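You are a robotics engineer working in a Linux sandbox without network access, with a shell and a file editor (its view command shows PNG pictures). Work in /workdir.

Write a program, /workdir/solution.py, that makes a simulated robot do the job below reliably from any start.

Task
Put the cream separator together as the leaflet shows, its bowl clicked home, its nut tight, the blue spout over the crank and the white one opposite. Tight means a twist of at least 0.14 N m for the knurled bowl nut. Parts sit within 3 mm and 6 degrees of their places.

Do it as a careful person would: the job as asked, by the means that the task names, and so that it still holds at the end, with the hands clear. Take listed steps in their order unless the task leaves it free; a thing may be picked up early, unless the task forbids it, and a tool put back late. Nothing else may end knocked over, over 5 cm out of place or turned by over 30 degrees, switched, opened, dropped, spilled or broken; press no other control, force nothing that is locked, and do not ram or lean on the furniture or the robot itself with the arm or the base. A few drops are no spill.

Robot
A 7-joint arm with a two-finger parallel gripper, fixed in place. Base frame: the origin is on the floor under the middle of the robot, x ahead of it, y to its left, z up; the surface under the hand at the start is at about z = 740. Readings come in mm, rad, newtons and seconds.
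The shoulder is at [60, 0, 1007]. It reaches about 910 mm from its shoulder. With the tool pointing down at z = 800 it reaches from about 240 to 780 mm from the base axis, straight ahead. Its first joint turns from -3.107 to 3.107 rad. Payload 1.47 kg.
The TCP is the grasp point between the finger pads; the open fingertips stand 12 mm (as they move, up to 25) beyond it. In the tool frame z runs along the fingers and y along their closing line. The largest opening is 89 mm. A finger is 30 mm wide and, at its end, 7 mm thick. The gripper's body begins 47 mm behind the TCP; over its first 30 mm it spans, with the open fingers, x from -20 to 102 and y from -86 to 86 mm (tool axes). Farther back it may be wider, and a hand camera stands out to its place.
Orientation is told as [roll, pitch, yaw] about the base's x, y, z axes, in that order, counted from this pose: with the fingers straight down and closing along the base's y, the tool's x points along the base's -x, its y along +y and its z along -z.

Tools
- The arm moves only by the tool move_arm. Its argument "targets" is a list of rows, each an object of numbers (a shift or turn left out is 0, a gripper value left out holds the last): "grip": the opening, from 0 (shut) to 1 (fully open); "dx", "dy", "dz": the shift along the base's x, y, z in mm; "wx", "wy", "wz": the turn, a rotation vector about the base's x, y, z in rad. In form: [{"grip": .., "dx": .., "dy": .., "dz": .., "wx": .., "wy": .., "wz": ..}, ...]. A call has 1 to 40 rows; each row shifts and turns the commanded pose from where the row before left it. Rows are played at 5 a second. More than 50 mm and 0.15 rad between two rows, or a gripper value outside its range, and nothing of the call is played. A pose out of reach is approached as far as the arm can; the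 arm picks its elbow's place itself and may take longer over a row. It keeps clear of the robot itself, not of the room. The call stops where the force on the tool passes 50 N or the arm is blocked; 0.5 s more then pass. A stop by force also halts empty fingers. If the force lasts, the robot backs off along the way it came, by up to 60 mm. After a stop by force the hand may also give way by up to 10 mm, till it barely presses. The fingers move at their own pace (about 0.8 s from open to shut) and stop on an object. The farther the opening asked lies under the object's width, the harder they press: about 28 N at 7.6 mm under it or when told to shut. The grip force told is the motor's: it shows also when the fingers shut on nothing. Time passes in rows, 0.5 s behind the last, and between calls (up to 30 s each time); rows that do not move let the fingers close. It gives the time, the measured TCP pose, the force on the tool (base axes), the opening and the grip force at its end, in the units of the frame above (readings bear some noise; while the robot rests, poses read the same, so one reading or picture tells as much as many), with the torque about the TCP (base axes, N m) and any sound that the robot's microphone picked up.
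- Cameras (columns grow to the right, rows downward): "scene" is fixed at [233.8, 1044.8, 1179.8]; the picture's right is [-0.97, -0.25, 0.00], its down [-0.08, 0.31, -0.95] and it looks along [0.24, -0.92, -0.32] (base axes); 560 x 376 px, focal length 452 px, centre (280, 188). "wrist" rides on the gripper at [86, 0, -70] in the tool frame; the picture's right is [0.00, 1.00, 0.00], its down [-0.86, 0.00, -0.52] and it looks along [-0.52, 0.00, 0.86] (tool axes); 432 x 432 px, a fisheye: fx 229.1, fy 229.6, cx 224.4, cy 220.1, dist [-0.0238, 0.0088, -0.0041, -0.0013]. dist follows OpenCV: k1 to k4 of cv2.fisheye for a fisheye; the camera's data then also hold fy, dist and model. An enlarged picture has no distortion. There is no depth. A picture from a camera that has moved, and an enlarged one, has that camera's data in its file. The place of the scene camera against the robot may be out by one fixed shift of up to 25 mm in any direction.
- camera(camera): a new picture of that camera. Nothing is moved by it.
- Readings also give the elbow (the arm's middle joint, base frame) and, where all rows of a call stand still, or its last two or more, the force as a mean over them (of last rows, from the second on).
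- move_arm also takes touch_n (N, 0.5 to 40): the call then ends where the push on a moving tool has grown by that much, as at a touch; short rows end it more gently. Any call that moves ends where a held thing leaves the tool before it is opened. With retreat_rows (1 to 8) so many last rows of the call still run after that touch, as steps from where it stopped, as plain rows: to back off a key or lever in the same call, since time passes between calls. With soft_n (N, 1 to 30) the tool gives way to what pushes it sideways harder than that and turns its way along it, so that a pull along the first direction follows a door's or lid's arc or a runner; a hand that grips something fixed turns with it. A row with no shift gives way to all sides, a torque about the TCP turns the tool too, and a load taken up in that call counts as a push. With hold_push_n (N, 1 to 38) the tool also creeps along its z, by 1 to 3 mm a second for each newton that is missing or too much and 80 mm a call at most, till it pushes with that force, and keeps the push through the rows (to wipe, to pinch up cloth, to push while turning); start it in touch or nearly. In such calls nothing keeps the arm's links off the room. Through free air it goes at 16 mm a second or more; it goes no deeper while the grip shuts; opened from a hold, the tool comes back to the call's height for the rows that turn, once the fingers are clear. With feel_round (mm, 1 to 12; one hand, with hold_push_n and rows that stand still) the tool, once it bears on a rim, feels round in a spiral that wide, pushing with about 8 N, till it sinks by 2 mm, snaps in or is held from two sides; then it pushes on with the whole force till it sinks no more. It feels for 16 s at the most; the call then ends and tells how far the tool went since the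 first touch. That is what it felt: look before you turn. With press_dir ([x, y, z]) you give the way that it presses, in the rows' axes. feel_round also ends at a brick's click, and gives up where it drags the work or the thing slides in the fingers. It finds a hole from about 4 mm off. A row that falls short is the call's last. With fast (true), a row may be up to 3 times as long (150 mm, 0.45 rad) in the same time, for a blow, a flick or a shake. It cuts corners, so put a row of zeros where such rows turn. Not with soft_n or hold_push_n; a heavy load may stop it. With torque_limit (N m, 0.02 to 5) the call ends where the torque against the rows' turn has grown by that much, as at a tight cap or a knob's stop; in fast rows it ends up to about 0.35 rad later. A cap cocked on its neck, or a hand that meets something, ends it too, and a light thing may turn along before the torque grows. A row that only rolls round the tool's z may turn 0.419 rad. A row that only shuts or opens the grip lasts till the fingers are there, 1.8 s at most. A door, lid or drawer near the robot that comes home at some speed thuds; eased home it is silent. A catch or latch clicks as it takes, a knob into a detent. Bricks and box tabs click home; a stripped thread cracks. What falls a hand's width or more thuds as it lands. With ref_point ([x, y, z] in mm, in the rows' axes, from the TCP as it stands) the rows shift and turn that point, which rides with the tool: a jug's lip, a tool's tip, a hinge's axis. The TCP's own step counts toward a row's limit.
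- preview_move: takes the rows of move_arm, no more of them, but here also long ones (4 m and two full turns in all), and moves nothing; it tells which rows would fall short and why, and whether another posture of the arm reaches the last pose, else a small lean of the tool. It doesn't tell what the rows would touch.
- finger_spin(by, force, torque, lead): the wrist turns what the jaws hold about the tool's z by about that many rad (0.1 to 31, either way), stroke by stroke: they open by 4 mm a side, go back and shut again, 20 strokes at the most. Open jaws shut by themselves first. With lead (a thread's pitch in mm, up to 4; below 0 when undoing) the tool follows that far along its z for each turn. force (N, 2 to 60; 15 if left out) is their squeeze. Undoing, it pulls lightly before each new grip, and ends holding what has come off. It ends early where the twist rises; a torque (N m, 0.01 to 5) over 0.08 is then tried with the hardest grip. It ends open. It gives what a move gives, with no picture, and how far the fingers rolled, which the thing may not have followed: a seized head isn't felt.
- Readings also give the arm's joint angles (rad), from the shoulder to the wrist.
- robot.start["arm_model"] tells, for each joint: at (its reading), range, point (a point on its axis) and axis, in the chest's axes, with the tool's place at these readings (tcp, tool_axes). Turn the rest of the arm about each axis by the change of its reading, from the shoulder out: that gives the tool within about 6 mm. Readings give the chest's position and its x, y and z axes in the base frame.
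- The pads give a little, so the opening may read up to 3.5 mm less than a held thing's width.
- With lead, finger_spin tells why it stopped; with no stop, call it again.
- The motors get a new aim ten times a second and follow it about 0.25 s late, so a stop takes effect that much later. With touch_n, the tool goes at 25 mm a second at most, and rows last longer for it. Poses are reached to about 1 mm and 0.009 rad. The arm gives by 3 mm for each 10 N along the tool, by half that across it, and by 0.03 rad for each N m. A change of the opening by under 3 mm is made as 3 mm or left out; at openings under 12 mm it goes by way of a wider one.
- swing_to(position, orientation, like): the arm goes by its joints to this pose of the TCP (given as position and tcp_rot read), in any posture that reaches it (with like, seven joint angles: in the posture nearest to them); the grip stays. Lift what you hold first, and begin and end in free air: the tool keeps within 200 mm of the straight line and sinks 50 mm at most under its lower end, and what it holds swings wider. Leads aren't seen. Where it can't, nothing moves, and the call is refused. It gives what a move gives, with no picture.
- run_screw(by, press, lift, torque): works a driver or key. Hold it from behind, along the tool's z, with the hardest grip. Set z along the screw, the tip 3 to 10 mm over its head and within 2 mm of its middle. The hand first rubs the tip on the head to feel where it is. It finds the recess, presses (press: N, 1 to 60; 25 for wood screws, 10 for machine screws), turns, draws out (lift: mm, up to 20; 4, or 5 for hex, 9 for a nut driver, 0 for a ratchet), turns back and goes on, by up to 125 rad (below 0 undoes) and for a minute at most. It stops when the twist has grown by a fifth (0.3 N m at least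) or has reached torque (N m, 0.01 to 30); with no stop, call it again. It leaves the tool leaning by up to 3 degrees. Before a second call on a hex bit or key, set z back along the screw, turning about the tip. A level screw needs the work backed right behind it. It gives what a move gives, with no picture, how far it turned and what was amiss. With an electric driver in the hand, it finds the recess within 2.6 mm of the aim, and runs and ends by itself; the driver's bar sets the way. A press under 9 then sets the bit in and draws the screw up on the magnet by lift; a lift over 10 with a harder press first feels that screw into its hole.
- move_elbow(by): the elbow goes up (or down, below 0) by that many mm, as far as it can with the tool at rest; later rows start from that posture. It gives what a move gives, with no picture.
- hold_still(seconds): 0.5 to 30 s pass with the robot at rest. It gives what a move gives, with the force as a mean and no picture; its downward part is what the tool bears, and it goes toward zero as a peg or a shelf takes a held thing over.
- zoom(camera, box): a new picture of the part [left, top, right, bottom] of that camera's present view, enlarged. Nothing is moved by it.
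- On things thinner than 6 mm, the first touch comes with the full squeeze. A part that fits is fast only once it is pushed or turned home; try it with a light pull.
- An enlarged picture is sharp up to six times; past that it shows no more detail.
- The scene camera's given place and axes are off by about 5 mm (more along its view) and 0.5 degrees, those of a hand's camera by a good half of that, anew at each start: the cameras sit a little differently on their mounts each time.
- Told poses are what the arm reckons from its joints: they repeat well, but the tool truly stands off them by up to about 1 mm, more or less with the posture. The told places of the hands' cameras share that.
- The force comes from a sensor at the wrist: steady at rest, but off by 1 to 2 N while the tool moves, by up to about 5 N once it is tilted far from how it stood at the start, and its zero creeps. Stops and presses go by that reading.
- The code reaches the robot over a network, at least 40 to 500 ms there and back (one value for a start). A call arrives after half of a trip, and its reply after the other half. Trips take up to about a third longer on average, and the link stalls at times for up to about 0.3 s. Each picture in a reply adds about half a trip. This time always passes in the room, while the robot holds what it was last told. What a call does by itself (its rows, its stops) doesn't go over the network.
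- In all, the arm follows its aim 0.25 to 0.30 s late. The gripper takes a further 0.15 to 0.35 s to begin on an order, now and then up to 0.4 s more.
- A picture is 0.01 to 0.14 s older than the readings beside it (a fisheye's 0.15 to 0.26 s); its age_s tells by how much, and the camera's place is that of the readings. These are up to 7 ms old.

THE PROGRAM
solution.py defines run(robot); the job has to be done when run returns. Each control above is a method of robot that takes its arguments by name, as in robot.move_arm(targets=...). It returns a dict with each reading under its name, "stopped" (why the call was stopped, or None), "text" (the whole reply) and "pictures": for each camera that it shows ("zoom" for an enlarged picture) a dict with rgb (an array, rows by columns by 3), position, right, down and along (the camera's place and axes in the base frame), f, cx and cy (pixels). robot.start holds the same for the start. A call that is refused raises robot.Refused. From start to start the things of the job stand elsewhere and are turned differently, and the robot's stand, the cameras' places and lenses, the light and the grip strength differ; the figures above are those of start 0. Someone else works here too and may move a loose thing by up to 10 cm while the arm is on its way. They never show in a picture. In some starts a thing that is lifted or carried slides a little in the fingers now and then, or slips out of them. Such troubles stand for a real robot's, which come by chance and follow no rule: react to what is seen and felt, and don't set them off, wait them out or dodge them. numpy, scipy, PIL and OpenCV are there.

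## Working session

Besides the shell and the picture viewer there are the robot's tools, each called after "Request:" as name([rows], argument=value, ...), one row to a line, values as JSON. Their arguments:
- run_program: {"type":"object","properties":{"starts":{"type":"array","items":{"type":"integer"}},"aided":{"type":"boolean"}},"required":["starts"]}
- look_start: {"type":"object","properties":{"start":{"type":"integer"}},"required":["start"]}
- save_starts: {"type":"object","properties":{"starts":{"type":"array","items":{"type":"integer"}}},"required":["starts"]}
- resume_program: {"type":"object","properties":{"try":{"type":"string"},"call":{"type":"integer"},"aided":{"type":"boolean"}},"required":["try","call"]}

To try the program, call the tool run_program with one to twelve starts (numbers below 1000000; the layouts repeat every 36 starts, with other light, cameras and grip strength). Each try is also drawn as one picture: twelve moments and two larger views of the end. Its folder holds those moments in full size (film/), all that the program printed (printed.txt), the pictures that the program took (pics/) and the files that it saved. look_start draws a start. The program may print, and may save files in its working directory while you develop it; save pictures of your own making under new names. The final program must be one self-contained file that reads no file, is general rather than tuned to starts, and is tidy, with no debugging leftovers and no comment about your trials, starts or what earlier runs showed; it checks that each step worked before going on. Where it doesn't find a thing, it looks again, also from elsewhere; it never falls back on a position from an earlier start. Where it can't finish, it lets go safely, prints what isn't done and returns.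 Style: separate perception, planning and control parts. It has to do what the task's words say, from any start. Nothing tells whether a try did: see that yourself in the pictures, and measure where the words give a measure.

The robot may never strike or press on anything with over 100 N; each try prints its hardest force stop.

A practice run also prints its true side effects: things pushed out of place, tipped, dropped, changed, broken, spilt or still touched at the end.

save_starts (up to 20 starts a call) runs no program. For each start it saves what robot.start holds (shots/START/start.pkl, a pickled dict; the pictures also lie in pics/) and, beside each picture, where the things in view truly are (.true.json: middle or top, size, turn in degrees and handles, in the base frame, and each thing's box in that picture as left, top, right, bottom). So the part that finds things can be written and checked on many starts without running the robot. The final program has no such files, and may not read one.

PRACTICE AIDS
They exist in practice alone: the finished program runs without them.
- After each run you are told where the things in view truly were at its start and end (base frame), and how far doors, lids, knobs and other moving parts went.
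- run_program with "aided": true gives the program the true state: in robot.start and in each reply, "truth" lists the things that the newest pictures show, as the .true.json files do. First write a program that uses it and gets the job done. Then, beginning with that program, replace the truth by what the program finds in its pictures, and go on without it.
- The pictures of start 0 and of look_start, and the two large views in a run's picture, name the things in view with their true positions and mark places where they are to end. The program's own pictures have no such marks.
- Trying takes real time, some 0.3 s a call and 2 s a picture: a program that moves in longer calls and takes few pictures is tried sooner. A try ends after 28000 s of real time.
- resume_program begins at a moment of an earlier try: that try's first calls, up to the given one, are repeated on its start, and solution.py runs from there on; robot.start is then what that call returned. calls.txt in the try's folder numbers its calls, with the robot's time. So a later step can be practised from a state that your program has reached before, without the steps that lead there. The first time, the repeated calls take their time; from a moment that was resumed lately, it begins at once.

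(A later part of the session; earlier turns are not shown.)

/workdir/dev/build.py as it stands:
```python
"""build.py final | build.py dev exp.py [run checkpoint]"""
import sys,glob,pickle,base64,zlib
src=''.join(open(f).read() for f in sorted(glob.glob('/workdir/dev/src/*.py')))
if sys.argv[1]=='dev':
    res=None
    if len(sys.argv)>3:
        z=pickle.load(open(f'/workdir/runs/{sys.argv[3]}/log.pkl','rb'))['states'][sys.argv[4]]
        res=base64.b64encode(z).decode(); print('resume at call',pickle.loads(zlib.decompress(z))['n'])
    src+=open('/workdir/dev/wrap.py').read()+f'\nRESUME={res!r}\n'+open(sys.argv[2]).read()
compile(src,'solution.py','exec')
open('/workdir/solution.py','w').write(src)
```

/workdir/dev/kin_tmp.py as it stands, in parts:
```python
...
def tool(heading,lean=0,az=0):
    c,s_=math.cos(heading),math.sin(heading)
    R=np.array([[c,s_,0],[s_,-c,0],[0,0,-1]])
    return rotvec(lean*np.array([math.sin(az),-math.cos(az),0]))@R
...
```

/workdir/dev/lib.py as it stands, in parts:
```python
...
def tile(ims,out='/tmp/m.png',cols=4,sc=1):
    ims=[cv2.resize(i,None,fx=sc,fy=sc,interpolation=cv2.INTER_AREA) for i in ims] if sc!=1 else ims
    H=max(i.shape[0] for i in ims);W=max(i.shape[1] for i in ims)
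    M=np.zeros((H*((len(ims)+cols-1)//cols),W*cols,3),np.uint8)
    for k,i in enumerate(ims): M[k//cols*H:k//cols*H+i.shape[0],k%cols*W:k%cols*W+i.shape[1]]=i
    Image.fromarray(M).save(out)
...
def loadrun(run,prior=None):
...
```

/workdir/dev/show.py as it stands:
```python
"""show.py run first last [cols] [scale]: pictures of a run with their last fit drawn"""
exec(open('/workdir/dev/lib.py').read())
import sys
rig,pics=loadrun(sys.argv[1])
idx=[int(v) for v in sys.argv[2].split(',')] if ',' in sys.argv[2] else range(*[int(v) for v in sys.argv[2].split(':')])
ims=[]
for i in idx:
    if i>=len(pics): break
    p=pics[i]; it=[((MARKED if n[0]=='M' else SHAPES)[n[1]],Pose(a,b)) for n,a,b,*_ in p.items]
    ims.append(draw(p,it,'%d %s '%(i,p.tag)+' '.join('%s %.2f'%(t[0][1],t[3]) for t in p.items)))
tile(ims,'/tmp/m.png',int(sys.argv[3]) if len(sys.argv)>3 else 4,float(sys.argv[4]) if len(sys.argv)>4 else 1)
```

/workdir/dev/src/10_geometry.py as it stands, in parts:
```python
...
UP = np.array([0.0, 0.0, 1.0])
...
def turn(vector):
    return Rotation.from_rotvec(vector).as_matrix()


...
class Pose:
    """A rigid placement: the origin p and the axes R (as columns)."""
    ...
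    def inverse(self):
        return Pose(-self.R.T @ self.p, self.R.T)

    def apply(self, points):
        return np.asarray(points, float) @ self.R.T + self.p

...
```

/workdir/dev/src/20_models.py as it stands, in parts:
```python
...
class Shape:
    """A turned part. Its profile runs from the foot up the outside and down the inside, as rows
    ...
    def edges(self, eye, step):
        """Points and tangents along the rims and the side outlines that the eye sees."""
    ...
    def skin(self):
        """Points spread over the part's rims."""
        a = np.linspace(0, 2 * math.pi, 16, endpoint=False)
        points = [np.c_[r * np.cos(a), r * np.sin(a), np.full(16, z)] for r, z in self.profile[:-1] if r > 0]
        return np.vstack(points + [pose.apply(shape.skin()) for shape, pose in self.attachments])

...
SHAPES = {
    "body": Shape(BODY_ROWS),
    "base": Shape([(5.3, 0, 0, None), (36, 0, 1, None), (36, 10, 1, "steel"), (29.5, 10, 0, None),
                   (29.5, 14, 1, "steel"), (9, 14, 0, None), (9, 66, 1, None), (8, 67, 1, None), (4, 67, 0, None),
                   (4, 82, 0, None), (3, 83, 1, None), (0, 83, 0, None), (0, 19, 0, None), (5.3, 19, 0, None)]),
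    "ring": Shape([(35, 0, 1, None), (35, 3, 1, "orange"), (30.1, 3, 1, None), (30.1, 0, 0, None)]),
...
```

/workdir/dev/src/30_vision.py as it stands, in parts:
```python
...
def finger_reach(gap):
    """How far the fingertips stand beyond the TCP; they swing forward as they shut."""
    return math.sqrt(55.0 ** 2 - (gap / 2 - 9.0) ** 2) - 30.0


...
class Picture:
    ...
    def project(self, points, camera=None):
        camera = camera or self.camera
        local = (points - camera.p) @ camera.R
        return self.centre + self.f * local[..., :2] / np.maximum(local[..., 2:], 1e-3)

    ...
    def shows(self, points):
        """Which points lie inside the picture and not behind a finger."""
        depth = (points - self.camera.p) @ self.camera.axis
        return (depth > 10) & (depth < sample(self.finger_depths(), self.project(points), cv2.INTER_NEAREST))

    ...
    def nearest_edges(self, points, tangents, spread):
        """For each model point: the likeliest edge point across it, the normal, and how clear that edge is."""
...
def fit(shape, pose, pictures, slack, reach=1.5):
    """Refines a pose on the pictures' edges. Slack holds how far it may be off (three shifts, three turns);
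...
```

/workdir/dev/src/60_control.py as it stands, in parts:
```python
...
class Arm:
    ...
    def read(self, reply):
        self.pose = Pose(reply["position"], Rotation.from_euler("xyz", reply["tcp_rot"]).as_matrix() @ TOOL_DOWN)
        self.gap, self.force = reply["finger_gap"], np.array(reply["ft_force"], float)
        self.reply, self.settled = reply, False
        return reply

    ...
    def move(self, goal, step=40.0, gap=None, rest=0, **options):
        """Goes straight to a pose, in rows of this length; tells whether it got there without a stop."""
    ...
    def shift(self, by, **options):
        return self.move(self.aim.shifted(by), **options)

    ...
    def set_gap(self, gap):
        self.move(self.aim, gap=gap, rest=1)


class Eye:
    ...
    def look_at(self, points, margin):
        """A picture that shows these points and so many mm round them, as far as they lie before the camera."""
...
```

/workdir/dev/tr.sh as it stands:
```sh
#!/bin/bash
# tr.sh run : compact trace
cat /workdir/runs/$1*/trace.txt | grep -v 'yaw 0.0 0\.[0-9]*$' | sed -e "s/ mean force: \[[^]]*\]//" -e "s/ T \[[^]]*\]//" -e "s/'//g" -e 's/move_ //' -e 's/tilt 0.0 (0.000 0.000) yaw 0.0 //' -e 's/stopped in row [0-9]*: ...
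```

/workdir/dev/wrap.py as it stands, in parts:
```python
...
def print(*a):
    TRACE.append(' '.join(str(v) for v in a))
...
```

View /tmp/m.png

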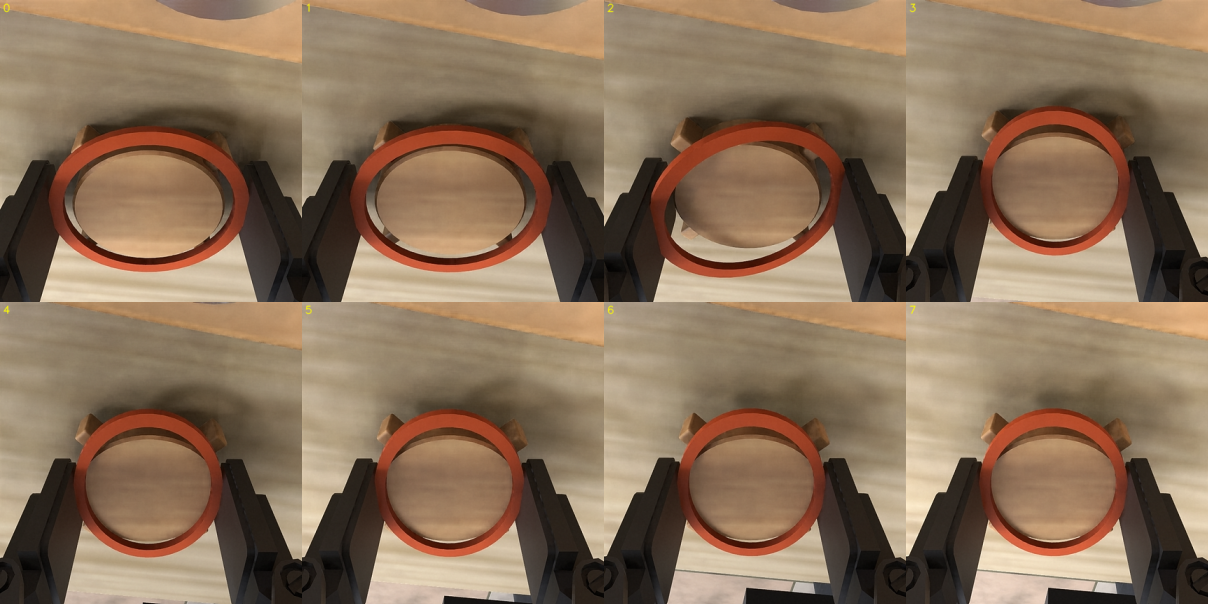

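```bash
cd /workdir && cat > /tmp/a.py <<'E'
exec(open('/workdir/dev/lib.py').read())
rig,pics=loadrun('018')
p=pics[0]
ring,sh=fit(SHAPES['ring'],Pose([381.8,241.3,752]),[p],[2,2,2,0,0,0]); print(ring.p,sh)
for z in (746,748,750,752,754,756):
    puck=Shape([(0,0,0,None),(27,0,0,None),(27,1,1,None),(0,1,0,None)])
    q,sh=fit(puck,Pose([381.8,241.3,z-1]),[p],[0.5,0.5,1,0,0,0],0.8); print(z,q.p+UP,sh)
rig2,pics2=loadrun('017')
tile([cv2.resize(p.rgb[150:400,40:400],None,fx=2,fy=2,interpolation=cv2.INTER_CUBIC),cv2.resize(pics2[7].rgb[110:360,40:400],None,fx=2,fy=2,interpolation=cv2.INTER_CUBIC),cv2.resize(pics[2].rgb[150:400,40:400],None,fx=2,fy=2,interpolation=cv2.INTER_CUBIC),cv2.resize(pics[7].rgb[130:380,40:400],None,fx=2,fy=2,interpolation=cv2.INTER_CUBIC)],cols=2)
E
python3 /tmp/a.py
```

```text
[381.93 241.59 752.5 ] 0.8467281640005804
746 [381.48 241.8  747.14] 0.3035098500932088
748 [381.58 241.7  748.37] 0.2992508977018313
750 [381.47 241.21 750.44] 0.4095143808485418
752 [381.23 241.39 752.9 ] 0.527840646430028
754 [382.09 241.72 754.46] 0.8599416783655015
756 [380.64 241.13 754.57] 0.5441884297640607
```

View /tmp/m.png

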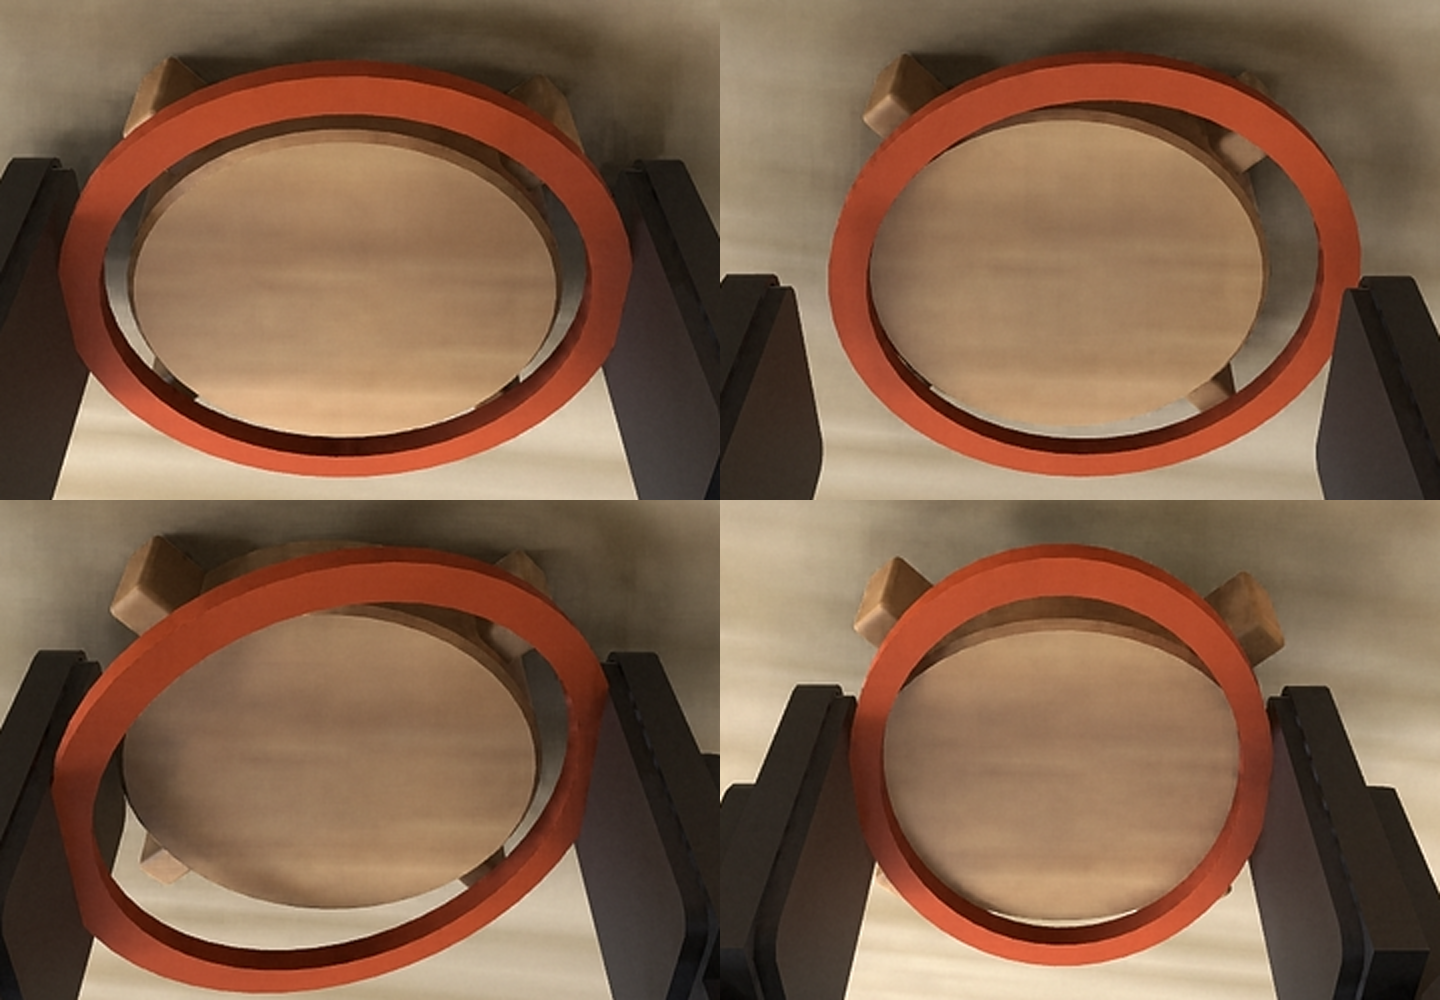

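```bash
cd /workdir && dev/tr.sh 015 | tail -8; dev/tr.sh 016 | tail -8; cat dev/exp1.py > /tmp/e.py && cat >> /tmp/e.py <<'E'
def experiment(job):
    arm=job.arm
    arm.aim=arm.pose
    pts=Pose([381.6,241.1,752]).apply(SHAPES['ring'].skin())
    arm.shift(-UP*3,touch_n=4)
    arm.set_gap(68.7)
    job.eye.look_at(pts,15)
    arm.shift(UP*16)
    job.eye.look_at(pts+UP*16,15)
    for k in range(3):
        arm.read(arm.robot.hold_still(seconds=2))
        job.eye.look_at(pts+UP*16,15)
    arm.shift(UP*40)
    job.eye.look_at(pts+UP*56,15)
    arm.shift(-UP*40)
    job.eye.look_at(pts+UP*16,15)
E
python3 dev/build.py dev /tmp/e.py 014_start0 base
```

```text
  File "solution.py", line 1202, in xover
    held,pose=xinhand(job,held)
              ~~~~~~~^^^^^^^^^^
  File "solution.py", line 1191, in xinhand
    assert share>0.4
           ^^^^^^^^^
AssertionError

 #69 {d: [0.0, 0.0, 2.0]} t138 [382.2, 241.7, 779.9] F [0.1, -0.1, -0.2] gap 62.3 0.1 
 #70 picture 6
 #71 {d: [0.0, 0.0, 2.0]} t141 [382.1, 241.7, 781.6] F [0.0, 0.1, -0.2] gap 62.3 0.1 
 #72 picture 7
 #73 {d: [0.0, 0.0, 2.0]} t143 [382.2, 241.6, 783.7] F [-0.2, 0.1, -0.2] gap 62.3 0.1 
 #74 picture 8
 #75 {d: [0.0, 0.0, 2.0]} t145 [381.9, 241.8, 785.8] F [-0.2, 0.2, -0.2] gap 62.3 0.0 
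 #76 picture 9
resume at call 57
```

Request:
resume_program(try="015_start0", call=63)

```text
start 0: the program ran to its end; ended at 146 s after 15 calls; force stops 0; side effects: none; picture: runs/019_start0/film.png
truly, at the start (base frame, mm): bowl ring middle [382.0, 241.0, 753.0], turned -85.0 degrees; disc carrier middle [695.0, 445.0, 762.0], turned 166.0 degrees; separator disc middle [489.0, 449.0, 771.0], turned -92.0 degrees; separator disc middle [487.0, 379.0, 771.0], turned -92.0 degrees; separator disc middle [484.0, 309.0, 771.0], turned -92.0 degrees; separator disc middle [481.0, 239.0, 771.0], turned -92.0 degrees; separator disc middle [573.0, 446.0, 771.0], turned -92.0 degrees; separator disc middle [570.0, 376.0, 771.0], turned -92.0 degrees; separator disc middle [568.0, 306.0, 771.0], turned -92.0 degrees; top disc middle [565.0, 236.0, 777.0], turned -92.0 degrees; bowl hood middle [363.0, 513.0, 768.0], turned -34.0 degrees; skim milk spout middle [480.0, -233.0, 764.0], turned 102.0 degrees; cream spout middle [425.0, -469.0, 756.0], turned 175.0 degrees; float chamber middle [663.0, -139.0, 763.0], turned -8.0 degrees; milk float middle [378.0, 12.0, 750.0], turned 79.0 degrees; milk tank middle [714.0, -445.0, 784.0], turned 153.0 degrees
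truly, at the end (base frame, mm): bowl ring middle [382.0, 241.0, 753.0], turned -85.0 degrees; disc carrier middle [695.0, 445.0, 762.0], turned 166.0 degrees; separator disc middle [489.0, 449.0, 771.0], turned -92.0 degrees; separator disc middle [487.0, 379.0, 771.0], turned -92.0 degrees; separator disc middle [484.0, 309.0, 771.0], turned -92.0 degrees; separator disc middle [481.0, 239.0, 771.0], turned -92.0 degrees; separator disc middle [573.0, 446.0, 771.0], turned -92.0 degrees; separator disc middle [570.0, 376.0, 771.0], turned -92.0 degrees; separator disc middle [568.0, 306.0, 771.0], turned -92.0 degrees; top disc middle [565.0, 236.0, 777.0], turned -92.0 degrees; bowl hood middle [363.0, 513.0, 768.0], turned -34.0 degrees; cream spout middle [425.0, -469.0, 756.0], turned 175.0 degrees; float chamber middle [663.0, -139.0, 763.0], turned -8.0 degrees; milk float middle [378.0, 12.0, 750.0], turned 79.0 degrees; milk tank middle [714.0, -445.0, 784.0], turned 153.0 degrees; tap plug middle [562.0, 166.0, 804.0], turned -92.0 degrees
```

```bash
cd /workdir && dev/tr.sh 019 | grep -v picture && python3 dev/show.py 019 0:8 4 0.7
```

```text
 #58 {touch_n: 4, d: [0.0, 0.0, -3.0]} t125 [381.6, 241.2, 764.6] F [0.0, 0.0, 0.0] gap 84.0 0.1 
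 #59 {d: [0.0, 0.0, 0.0], g: 68.7} t127 [381.7, 241.3, 764.8] F [0.0, 0.1, 0.0] gap 69.7 1.7
 #61 {d: [0.0, 0.0, 16.0]} t129 [382.0, 241.2, 781.0] F [0.1, 0.0, 0.2] gap 69.2 0.1 
 #63 hold_ {seconds: 2} t133 [382.0, 241.2, 780.7] F [0.0, 0.1, -0.1] gap 69.2 0.1
 #65 hold_ {seconds: 2} t136 [382.0, 241.2, 780.7] F [0.0, 0.1, -0.1] gap 69.2 0.1
 #67 hold_ {seconds: 2} t140 [382.0, 241.2, 780.7] F [-0.1, 0.0, -0.4] gap 69.2 0.0
 #69 {d: [0.0, 0.0, 40.0]} t142 [381.4, 241.8, 820.5] F [-0.6, 0.3, 0.1] gap 69.2 0.0 
 #71 {d: [0.0, 0.0, -40.0]} t144 [381.5, 241.0, 781.3] F [-0.1, -0.2, -0.1] gap 69.2 0.1 
```

View /tmp/m.png

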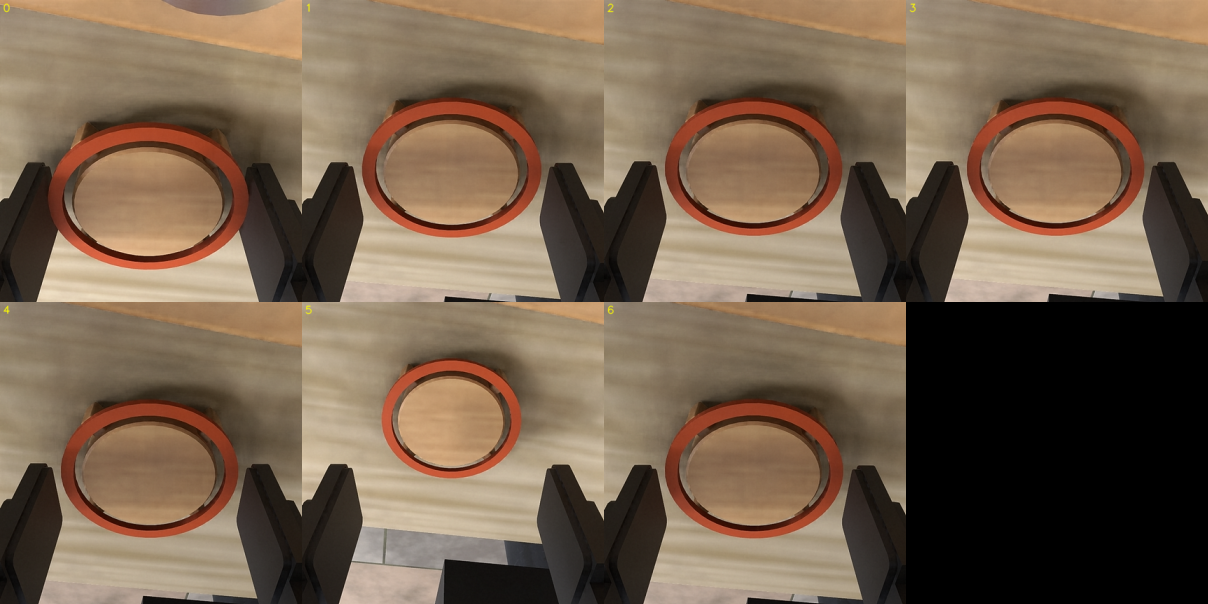

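```bash
cd /workdir && cat dev/exp1.py > /tmp/e.py && cat >> /tmp/e.py <<'E'
def experiment(job):
    arm=job.arm
    arm.aim=arm.pose
    pts=Pose([381.6,241.1,752]).apply(SHAPES['ring'].skin())
    arm.shift(-UP*1,touch_n=4)
    arm.set_gap(0)
    job.eye.look_at(pts,15)
    arm.shift(UP*30)
    job.eye.look_at(pts+UP*30,15)
    for k in range(3):
        arm.read(arm.robot.hold_still(seconds=2))
        job.eye.look_at(pts+UP*30,15)
    arm.shift(UP*40)
    job.eye.look_at(pts+UP*70,15)
    arm.shift(-UP*40)
    job.eye.look_at(pts+UP*30,15)
E
python3 dev/build.py dev /tmp/e.py 014_start0 base
```

```text
resume at call 57
```

Request:
resume_program(try="015_start0", call=63)

```text
start 0: the program ran to its end; ended at 146 s after 15 calls; force stops 0; side effects: none; picture: runs/020_start0/film.png
truly, at the start (base frame, mm): bowl ring middle [382.0, 241.0, 753.0], turned -85.0 degrees; disc carrier middle [695.0, 445.0, 762.0], turned 166.0 degrees; separator disc middle [489.0, 449.0, 771.0], turned -92.0 degrees; separator disc middle [487.0, 379.0, 771.0], turned -92.0 degrees; separator disc middle [484.0, 309.0, 771.0], turned -92.0 degrees; separator disc middle [481.0, 239.0, 771.0], turned -92.0 degrees; separator disc middle [573.0, 446.0, 771.0], turned -92.0 degrees; separator disc middle [570.0, 376.0, 771.0], turned -92.0 degrees; separator disc middle [568.0, 306.0, 771.0], turned -92.0 degrees; top disc middle [565.0, 236.0, 777.0], turned -92.0 degrees; bowl hood middle [363.0, 513.0, 768.0], turned -34.0 degrees; skim milk spout middle [480.0, -233.0, 764.0], turned 102.0 degrees; cream spout middle [425.0, -469.0, 756.0], turned 175.0 degrees; float chamber middle [663.0, -139.0, 763.0], turned -8.0 degrees; milk float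 middle [378.0, 12.0, 750.0], turned 79.0 degrees; milk tank middle [714.0, -445.0, 784.0], turned 153.0 degrees
truly, at the end (base frame, mm): bowl ring middle [383.0, 240.0, 753.0], turned -86.0 degrees; disc carrier middle [695.0, 445.0, 762.0], turned 166.0 degrees; separator disc middle [489.0, 449.0, 771.0], turned -92.0 degrees; separator disc middle [487.0, 379.0, 771.0], turned -92.0 degrees; separator disc middle [484.0, 309.0, 771.0], turned -92.0 degrees; separator disc middle [481.0, 239.0, 771.0], turned -92.0 degrees; separator disc middle [573.0, 446.0, 771.0], turned -92.0 degrees; separator disc middle [570.0, 376.0, 771.0], turned -92.0 degrees; separator disc middle [568.0, 306.0, 771.0], turned -92.0 degrees; top disc middle [565.0, 236.0, 777.0], turned -92.0 degrees; bowl hood middle [363.0, 513.0, 768.0], turned -34.0 degrees; cream spout middle [425.0, -469.0, 756.0], turned 175.0 degrees; float chamber middle [663.0, -139.0, 763.0], turned -8.0 degrees; milk float middle [378.0, 12.0, 750.0], turned 79.0 degrees; milk tank middle [714.0, -445.0, 784.0], turned 153.0 degrees; tap plug middle [562.0, 166.0, 804.0], turned -92.0 degrees
```

```bash
cd /workdir && dev/tr.sh 020 | grep -v picture && python3 dev/show.py 020 0:8 4 0.7
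```

```text
 #58 {touch_n: 4, d: [0.0, 0.0, -1.0]} t125 [381.6, 241.2, 766.6] F [0.1, 0.0, -0.1] gap 84.0 0.1 
 #59 {d: [0.0, 0.0, 0.0], g: 0.0} t127 [381.6, 241.3, 767.0] F [-0.1, 0.2, -0.1] gap 69.7 28.1
 #61 {d: [0.0, 0.0, 30.0]} t130 [381.7, 241.4, 796.3] F [0.0, 0.3, 0.1] gap 0.0 15.1 the held thing left the tool; the commanded pose is now the measured one
 #63 hold_ {seconds: 2} t134 [382.0, 241.7, 796.5] F [-0.1, 0.0, 0.0] gap 0.0 22.8
 #65 hold_ {seconds: 2} t138 [382.0, 241.7, 796.5] F [-0.1, 0.2, 0.0] gap 0.0 22.5
 #67 hold_ {seconds: 2} t141 [382.0, 241.7, 796.5] F [-0.1, 0.0, -0.2] gap 0.0 22.6
 #69 {d: [0.0, 0.0, 40.0]} t143 [381.7, 241.1, 836.5] F [0.1, -0.1, 0.0] gap 0.0 22.6 
 #71 {d: [0.0, 0.0, -40.0]} t145 [381.4, 241.6, 796.9] F [-0.3, -0.1, -0.3] gap 0.0 23.1 
```

View /tmp/m.png

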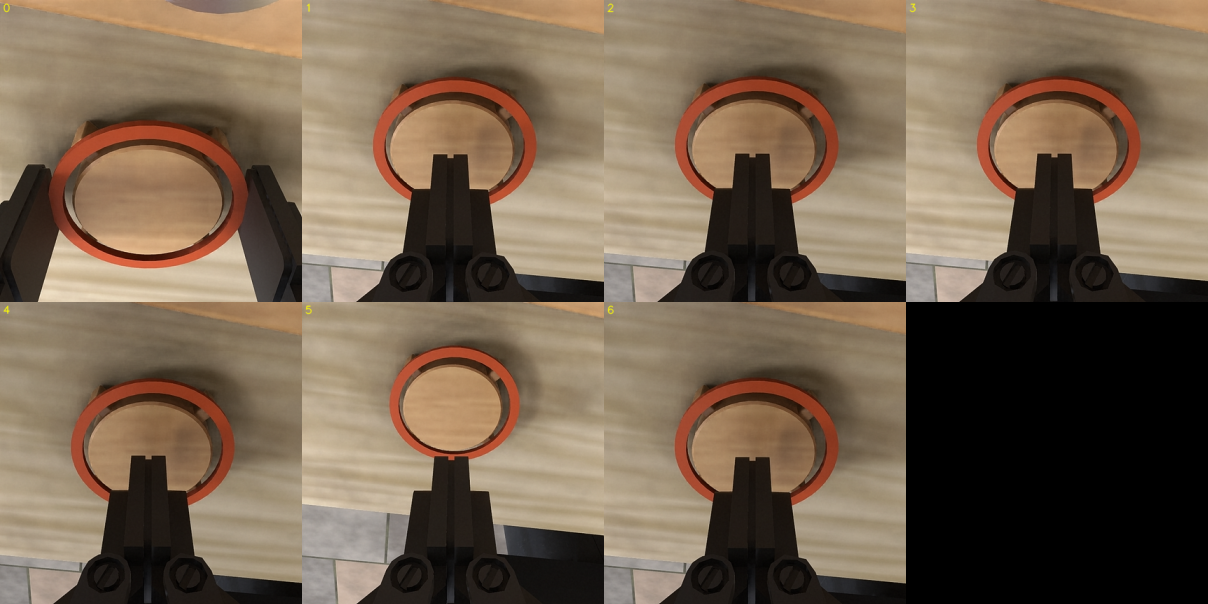

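```bash
cd /workdir && dev/tr.sh 016 | grep -v picture | head -12; dev/tr.sh 015 | grep -v picture | sed -n 1,22p; cat > /tmp/a.py <<'E'
exec(open('/workdir/dev/lib.py').read())
from scipy.optimize import least_squares
def efit(p,x0):
    x=np.array(x0,float)
    def pts(x,P):
        Q=P@p.tool.R; Q=Q*[1,x[5],1]; Q=Q@p.tool.R.T
        return Q@turn([x[3],x[4],0]).T+x[:3]
    best=None
    for spread in (10,6,4,2,1.5,1.5):
        P,T=SHAPES['ring'].edges(p.camera.p-x[:3],1.5)
        W=pts(x,P); Tn=pts(x,P+T)-W; ok=p.shows(W)
        f,n,w=p.nearest_edges(W[ok],Tn[ok],spread)
        r=least_squares(lambda x:np.sqrt(w)*((p.project(pts(x,P[ok]))-f)*n).sum(1),x,loss='soft_l1',f_scale=spread/2); x=r.x
    return x,np.mean(np.exp(-0.5*(r.fun/1.3)**2)),pts(x,P)
ims=[]
for run,idx in (('017',range(5)),('016',range(6)),('018',range(2))):
    rig,pics=loadrun(run)
    for i in idx:
        p=pics[i]
        res=[efit(p,[381.8,241.4,z,0,0,s]) for z in (752,755,758) for s in (1,0.94)]
        x,sh,W=max(res,key=lambda e:e[1]); print(run,i,'tcp z %.1f gap %.1f tips %.1f'%(p.tool.p[2],p.gap,p.tool.p[2]-finger_reach(p.gap)),x[:3],x[3:5]*57.3,'width %.1f'%(70*x[5]),'%.2f'%sh)
        if run=='017' and i>0: ims.append(cv2.resize(p.rgb[150:400,40:400],None,fx=2,fy=2,interpolation=cv2.INTER_CUBIC))
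tile(ims,cols=2)
E
python3 /tmp/a.py
```

```text
 #59 {d: [0.0, 0.0, 0.0], g: 63.0} t127 [382.0, 241.4, 768.1] F [0.0, 0.0, 0.0] gap 69.9 22.3
 #61 {d: [0.0, 0.0, 2.0]} t129 [381.9, 241.2, 769.2] F [0.0, 0.0, 0.0] gap 69.9 22.2 
 #63 {d: [0.0, 0.0, 2.0]} t131 [382.0, 241.0, 771.2] F [-0.1, -0.1, -0.2] gap 66.5 10.5 
 #65 {d: [0.0, 0.0, 2.0]} t134 [382.0, 241.8, 775.6] F [-0.3, -0.1, 0.5] gap 62.3 0.0 the held thing left the tool; the commanded pose is now the measured one
 #67 {d: [0.0, 0.0, 2.0]} t136 [382.1, 241.8, 777.7] F [-0.1, 0.0, -0.5] gap 62.3 0.0 
 #69 {d: [0.0, 0.0, 2.0]} t138 [382.2, 241.7, 779.9] F [0.1, -0.1, -0.2] gap 62.3 0.1 
 #71 {d: [0.0, 0.0, 2.0]} t141 [382.1, 241.7, 781.6] F [0.0, 0.1, -0.2] gap 62.3 0.1 
 #73 {d: [0.0, 0.0, 2.0]} t143 [382.2, 241.6, 783.7] F [-0.2, 0.1, -0.2] gap 62.3 0.1 
 #75 {d: [0.0, 0.0, 2.0]} t145 [381.9, 241.8, 785.8] F [-0.2, 0.2, -0.2] gap 62.3 0.0 
-- ring choice [0.15 0.   0.  ] room 34.3
 #58 {d: [0.0, 0.0, 0.0], g: 84.0} t116 [529.6, 0.6, 1016.8] F [-0.1, 0.0, -0.3] gap 84.0 0.0
 #59 swing {} t118 [380.5, 243.3, 1000.5] F [-0.2, 0.3, -0.1] gap 84.0 0.0 
 #60 {d: [0.0, 0.0, -171.5]} t120 [381.1, 242.3, 828.7] F [0.0, 0.3, -0.2] gap 84.0 0.1 
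seen [381.72 241.14 752.  ] free [381.78 241.15 752.12] was [381. 242. 752.] 0.94 0.96
 #62 {d: [0.7, -0.9, -43.0]} t122 [381.6, 240.8, 785.3] F [0.0, 0.0, -0.1] gap 84.0 0.0 
 #63 {touch_n: 4, d: [0.0, 0.0, -18.0]} t124 [381.8, 241.1, 767.7] F [0.2, 0.0, -0.1] gap 84.0 0.1 
seen [381.47 241.07 752.  ] free [381.73 241.12 752.35] was [381.72 241.14 752.  ] 0.87 0.91
 #65 {d: [0.0, 0.0, 0.0], g: 63.0} t127 [381.8, 241.2, 768.1] F [0.0, 0.0, -0.1] gap 69.7 21.8
 #66 {d: [0.0, 0.0, 20.0]} t128 [381.2, 240.8, 784.3] F [-0.1, -0.1, -0.4] gap 62.1 0.1 the held thing left the tool; the commanded pose is now the measured one
 #67 {d: [0.0, 0.0, 50.0]} t130 [381.4, 240.8, 834.3] F [0.0, 0.2, -0.3] gap 62.1 0.0 
 #68 {d: [0.0, 0.0, 172.1]} t132 [381.1, 240.2, 1006.5] F [0.1, -0.1, -0.1] gap 62.1 0.1 
 #69 swing {} t135 [530.2, 1.9, 1006.4] F [-0.1, 0.1, 0.1] gap 62.1 0.0 
 #70 {d: [0.0, 0.0, -29.3]} t137 [530.4, 1.2, 977.5] F [0.0, 0.2, -0.3] gap 62.1 0.1 
in hand [-0.38  0.08 16.1 ] -> [-1.48  0.57 17.12] turn [ 1.47 -1.73 -0.01] share 0.25 world [529.23   0.32 959.94] tilt 2.2 (0.033 -0.022) yaw -8.1 tool-told [ 0.31 -0.24 -0.44]
Traceback (most recent call last):
  File "solution.py", line 1145, in run
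    experiment(job)
    ~~~~~~~~~~^^^^^
  File "solution.py", line 1226, in experiment
    held=xpick(job,ring,63); held=xover(job,held)
                                    ~~~~~^^^^^^^^^^
017 0 tcp z 762.4 gap 69.7 tips 743.8 [382.03 241.5  752.66] [0.87 0.06] width 69.9 0.97
017 1 tcp z 762.4 gap 69.7 tips 743.8 [382.02 241.5  752.67] [0.87 0.05] width 69.9 0.97
017 2 tcp z 764.3 gap 69.2 tips 745.6 [381.82 241.34 753.7 ] [ 0.9  -0.01] width 68.7 0.95
017 3 tcp z 767.4 gap 65.1 tips 747.7 [381.89 241.29 754.48] [ 1.11 -0.04] width 67.7 0.96
017 4 tcp z 771.3 gap 66.5 tips 751.9 [381.56 241.27 754.35] [2.17 0.77] width 69.0 0.93
016 0 tcp z 767.4 gap 84.0 tips 753.4 [381.57 241.28 752.07] [-0.01  0.05] width 70.1 0.99
016 1 tcp z 767.7 gap 69.9 tips 749.2 [381.44 241.28 751.92] [-0.02  0.12] width 70.2 0.98
016 2 tcp z 768.7 gap 69.9 tips 750.2 [381.87 241.24 753.14] [0.02 0.05] width 70.0 0.97
016 3 tcp z 771.1 gap 66.5 tips 751.7 [381.85 241.24 753.51] [ 0.01 -0.04] width 68.3 0.95
016 4 tcp z 775.4 gap 62.3 tips 755.0 [381.84 239.99 752.04] [0.02 0.1 ] width 70.1 0.97
016 5 tcp z 777.3 gap 62.3 tips 757.0 [381.89 240.01 752.04] [-0.   0.1] width 70.0 0.96
018 0 tcp z 762.4 gap 69.7 tips 743.8 [382.02 241.6  752.59] [0.86 0.06] width 69.9 0.97
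018 1 tcp z 764.4 gap 69.2 tips 745.7 [381.9  241.46 754.27] [ 0.84 -0.06] width 69.7 0.95
```

View /tmp/m.png

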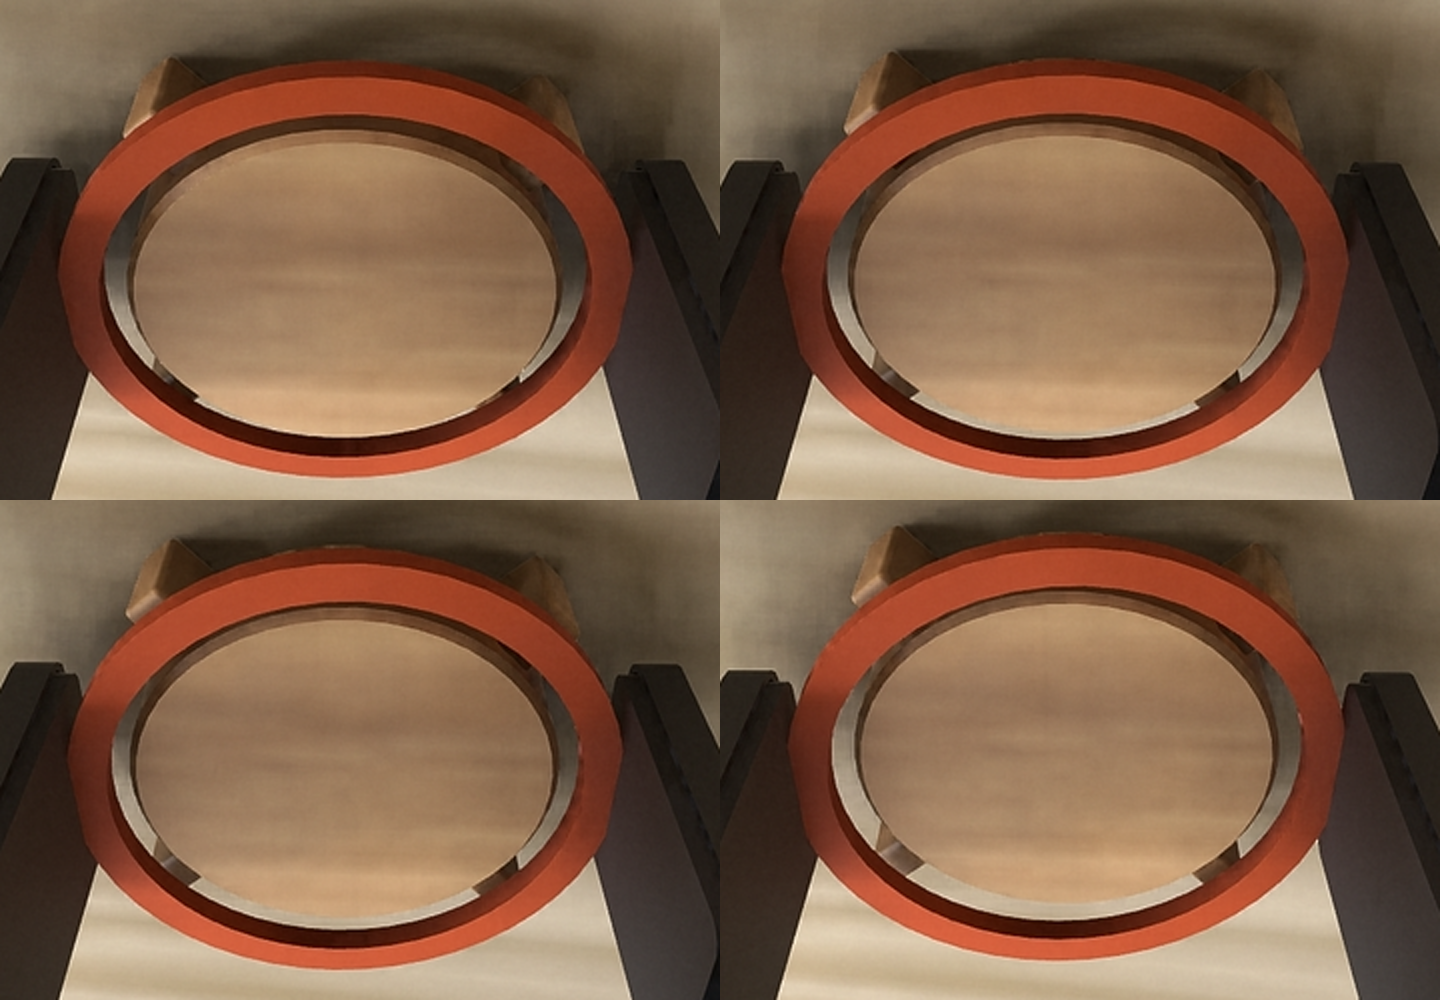

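```bash
cd /workdir && cat dev/exp1.py > /tmp/e.py && cat >> /tmp/e.py <<'E'
def experiment(job):
    arm=job.arm
    arm.aim=arm.pose
    pts=Pose([381.6,241.1,752]).apply(SHAPES['ring'].skin())
    arm.shift(-UP*6,touch_n=4)
    arm.set_gap(58)
    arm.shift(UP*6)
    job.eye.look_at(pts+UP*3,15)
    arm.read(arm.robot.hold_still(seconds=2))
    job.eye.look_at(pts+UP*3,15)
    arm.shift(UP*3)
    job.eye.look_at(pts+UP*3,15)
    arm.shift(UP*3)
    job.eye.look_at(pts+UP*6,15)
    arm.shift(UP*10,step=2)
    job.eye.look_at(pts+UP*16,15)
    arm.read(arm.robot.hold_still(seconds=5))
    job.eye.look_at(pts+UP*16,15)
    arm.shift(UP*40)
    job.eye.look_at(pts+UP*56,15)
    arm.shift(-UP*40)
    job.eye.look_at(pts+UP*16,15)
E
python3 dev/build.py dev /tmp/e.py 014_start0 base
```

```text
resume at call 57
```

Request:
resume_program(try="015_start0", call=63)

```text
start 0: the program ran to its end; ended at 151 s after 18 calls; force stops 0; side effects: none; picture: runs/021_start0/film.png
truly, at the start (base frame, mm): bowl ring middle [382.0, 241.0, 753.0], turned -85.0 degrees; disc carrier middle [695.0, 445.0, 762.0], turned 166.0 degrees; separator disc middle [489.0, 449.0, 771.0], turned -92.0 degrees; separator disc middle [487.0, 379.0, 771.0], turned -92.0 degrees; separator disc middle [484.0, 309.0, 771.0], turned -92.0 degrees; separator disc middle [481.0, 239.0, 771.0], turned -92.0 degrees; separator disc middle [573.0, 446.0, 771.0], turned -92.0 degrees; separator disc middle [570.0, 376.0, 771.0], turned -92.0 degrees; separator disc middle [568.0, 306.0, 771.0], turned -92.0 degrees; top disc middle [565.0, 236.0, 777.0], turned -92.0 degrees; bowl hood middle [363.0, 513.0, 768.0], turned -34.0 degrees; skim milk spout middle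 [480.0, -233.0, 764.0], turned 102.0 degrees; cream spout middle [425.0, -469.0, 756.0], turned 175.0 degrees; float chamber middle [663.0, -139.0, 763.0], turned -8.0 degrees; milk float middle [378.0, 12.0, 750.0], turned 79.0 degrees; milk tank middle [714.0, -445.0, 784.0], turned 153.0 degrees
truly, at the end (base frame, mm): bowl ring middle [383.0, 241.0, 753.0], turned -88.0 degrees; disc carrier middle [695.0, 445.0, 762.0], turned 166.0 degrees; separator disc middle [489.0, 449.0, 771.0], turned -92.0 degrees; separator disc middle [487.0, 379.0, 771.0], turned -92.0 degrees; separator disc middle [484.0, 309.0, 771.0], turned -92.0 degrees; separator disc middle [481.0, 239.0, 771.0], turned -92.0 degrees; separator disc middle [573.0, 446.0, 771.0], turned -92.0 degrees; separator disc middle [570.0, 376.0, 771.0], turned -92.0 degrees; separator disc middle [568.0, 306.0, 771.0], turned -92.0 degrees; top disc middle [565.0, 236.0, 777.0], turned -92.0 degrees; bowl hood middle [363.0, 513.0, 768.0], turned -34.0 degrees; cream spout middle [425.0, -469.0, 756.0], turned 175.0 degrees; float chamber middle [663.0, -139.0, 763.0], turned -8.0 degrees; milk float middle [378.0, 12.0, 750.0], turned 79.0 degrees; milk tank middle [714.0, -445.0, 784.0], turned 153.0 degrees; tap plug middle [562.0, 166.0, 804.0], turned -92.0 degrees
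```

```bash
cd /workdir && dev/tr.sh 021 | grep -v picture && python3 dev/show.py 021 0:8 4 0.7
```

```text
 #58 {touch_n: 4, d: [0.0, 0.0, -6.0]} t125 [382.0, 241.5, 761.5] F [0.0, 0.2, -0.1] gap 84.0 0.1 
 #59 {d: [0.0, 0.0, 0.0], g: 58.0} t127 [381.9, 241.4, 761.6] F [-0.2, 0.0, 0.3] gap 69.7 28.2
 #60 {d: [0.0, 0.0, 6.0]} t128 [382.0, 241.5, 767.2] F [-0.1, 0.0, -0.2] gap 62.1 6.8 the held thing left the tool; the commanded pose is now the measured one
 #62 hold_ {seconds: 2} t132 [382.0, 241.5, 767.0] F [-0.1, 0.1, -0.2] gap 69.2 28.0
 #64 {d: [0.0, 0.0, 3.0]} t134 [381.7, 241.2, 770.3] F [-0.1, 0.0, -0.2] gap 62.3 10.8 
 #66 {d: [0.0, 0.0, 3.0]} t136 [381.5, 240.9, 773.1] F [0.2, 0.0, -0.2] gap 56.8 0.6 the held thing left the tool; the commanded pose is now the measured one
 #68 {d: [0.0, 0.0, 10.0]} t139 [381.5, 240.9, 783.2] F [0.0, 0.0, -0.2] gap 56.4 0.1 
 #70 hold_ {seconds: 5} t146 [381.6, 240.9, 783.1] F [0.1, 0.0, -0.1] gap 56.4 0.0
 #72 {d: [0.0, 0.0, 40.0]} t148 [381.3, 240.4, 823.0] F [0.4, 0.0, -0.6] gap 56.4 0.0 
 #74 {d: [0.0, 0.0, -40.0]} t150 [381.5, 241.1, 782.8] F [-0.3, -0.1, -0.1] gap 56.4 0.1 
```

View /tmp/m.png

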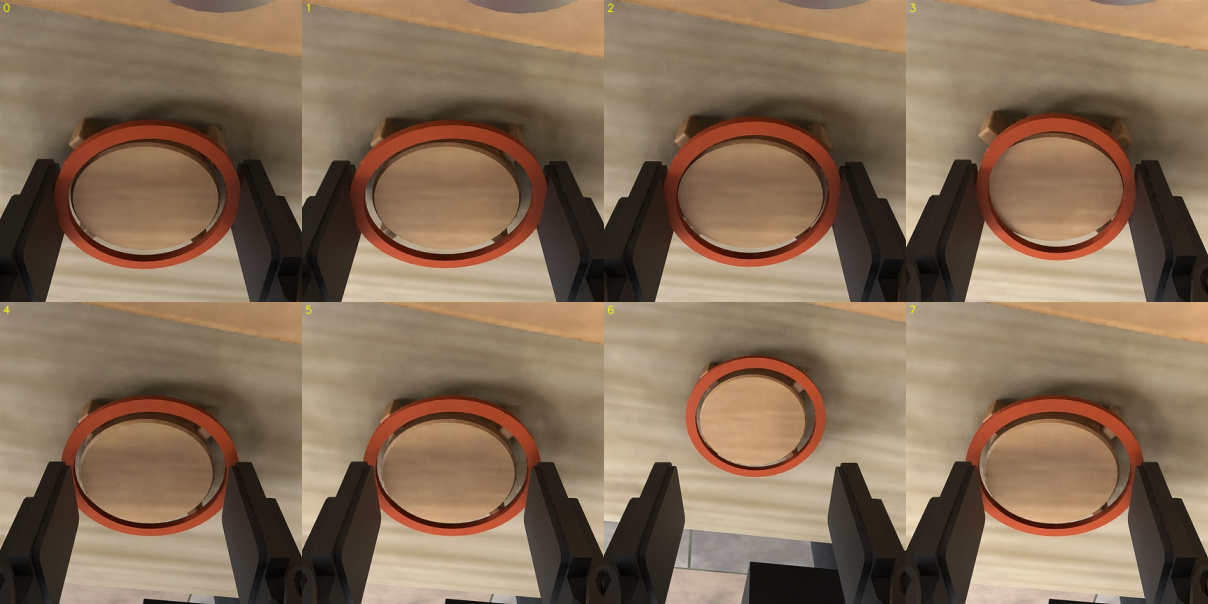

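```bash
cd /workdir
cat dev/exp1.py > /tmp/e.py && cat >> /tmp/e.py <<'E'
def experiment(job):
    arm=job.arm
    arm.aim=arm.pose
    c=np.array([381.6,241.1,752])
    pts=Pose(c).apply(SHAPES['ring'].skin())
    arm.shift(-UP*2,touch_n=4)
    arm.set_gap(66)
    y=arm.aim.R[:,1]; x=np.cross(y,UP)
    piv=Pose(c-26*y)
    g=piv@Pose([0,0,0],turn(x*0.08))@piv.inverse()@arm.aim
    arm.move(g)
    job.eye.look_at(pts+UP*3,15)
    arm.shift(-y*7.5,step=4)
    job.eye.look_at(pts+UP*3,15)
    arm.set_gap(80)
    job.eye.look_at(pts+UP*3,15)
    arm.shift(UP*40)
    job.eye.look_at(pts,15)
E
python3 dev/build.py dev /tmp/e.py 014_start0 base
```

```text
resume at call 57
```

Request:
resume_program(try="015_start0", call=63)

```text
start 0: the program ran to its end; ended at 137 s after 10 calls; force stops 0; side effects: none; picture: runs/022_start0/film.png
truly, at the start (base frame, mm): bowl ring middle [382.0, 241.0, 753.0], turned -85.0 degrees; disc carrier middle [695.0, 445.0, 762.0], turned 166.0 degrees; separator disc middle [489.0, 449.0, 771.0], turned -92.0 degrees; separator disc middle [487.0, 379.0, 771.0], turned -92.0 degrees; separator disc middle [484.0, 309.0, 771.0], turned -92.0 degrees; separator disc middle [481.0, 239.0, 771.0], turned -92.0 degrees; separator disc middle [573.0, 446.0, 771.0], turned -92.0 degrees; separator disc middle [570.0, 376.0, 771.0], turned -92.0 degrees; separator disc middle [568.0, 306.0, 771.0], turned -92.0 degrees; top disc middle [565.0, 236.0, 777.0], turned -92.0 degrees; bowl hood middle [363.0, 513.0, 768.0], turned -34.0 degrees; skim milk spout middle [480.0, -233.0, 764.0], turned 102.0 degrees; cream spout middle [425.0, -469.0, 756.0], turned 175.0 degrees; float chamber middle [663.0, -139.0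, 763.0], turned -8.0 degrees; milk float middle [378.0, 12.0, 750.0], turned 79.0 degrees; milk tank middle [714.0, -445.0, 784.0], turned 153.0 degrees
truly, at the end (base frame, mm): bowl ring middle [381.0, 249.0, 755.0], turned -85.0 degrees; disc carrier middle [695.0, 445.0, 762.0], turned 166.0 degrees; separator disc middle [489.0, 449.0, 771.0], turned -92.0 degrees; separator disc middle [487.0, 379.0, 771.0], turned -92.0 degrees; separator disc middle [484.0, 309.0, 771.0], turned -92.0 degrees; separator disc middle [481.0, 239.0, 771.0], turned -92.0 degrees; separator disc middle [573.0, 446.0, 771.0], turned -92.0 degrees; separator disc middle [570.0, 376.0, 771.0], turned -92.0 degrees; separator disc middle [568.0, 306.0, 771.0], turned -92.0 degrees; top disc middle [565.0, 236.0, 777.0], turned -92.0 degrees; bowl hood middle [363.0, 513.0, 768.0], turned -34.0 degrees; cream spout middle [425.0, -469.0, 756.0], turned 175.0 degrees; float chamber middle [663.0, -139.0, 763.0], turned -8.0 degrees; milk float middle [378.0, 12.0, 750.0], turned 79.0 degrees; milk tank middle [714.0, -445.0, 784.0], turned 153.0 degrees; tap plug middle [562.0, 166.0, 804.0], turned -92.0 degrees
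```

```bash
cd /workdir && dev/tr.sh 022 | grep -v picture && python3 dev/show.py 022 0:4 2 1.2
```

```text
 #58 {touch_n: 4, d: [0.0, 0.0, -2.0]} t125 [381.6, 241.2, 765.6] F [0.1, 0.0, 0.0] gap 84.0 0.1 
 #59 {d: [0.0, 0.0, 0.0], g: 66.0} t127 [381.6, 241.3, 765.9] F [-0.1, 0.2, 0.0] gap 69.7 11.0
 #60 {d: [-0.2, 1.2, 2.0]} t129 [381.9, 242.8, 768.0] F [0.5, 0.2, 0.8] gap 69.7 11.3 
 #62 {d: [-1.1, 7.4, -0.0]} t131 [380.8, 250.4, 768.0] F [0.1, -0.1, -0.3] gap 69.7 10.4 
 #64 {d: [0.0, 0.0, 0.0], g: 80.0} t134 [380.8, 250.1, 767.9] F [0.0, -0.1, -0.2] gap 80.0 0.1
 #66 {d: [0.0, 0.0, 40.0]} t136 [379.7, 249.5, 807.3] F [0.0, 0.2, -0.6] gap 80.0 0.1 
```

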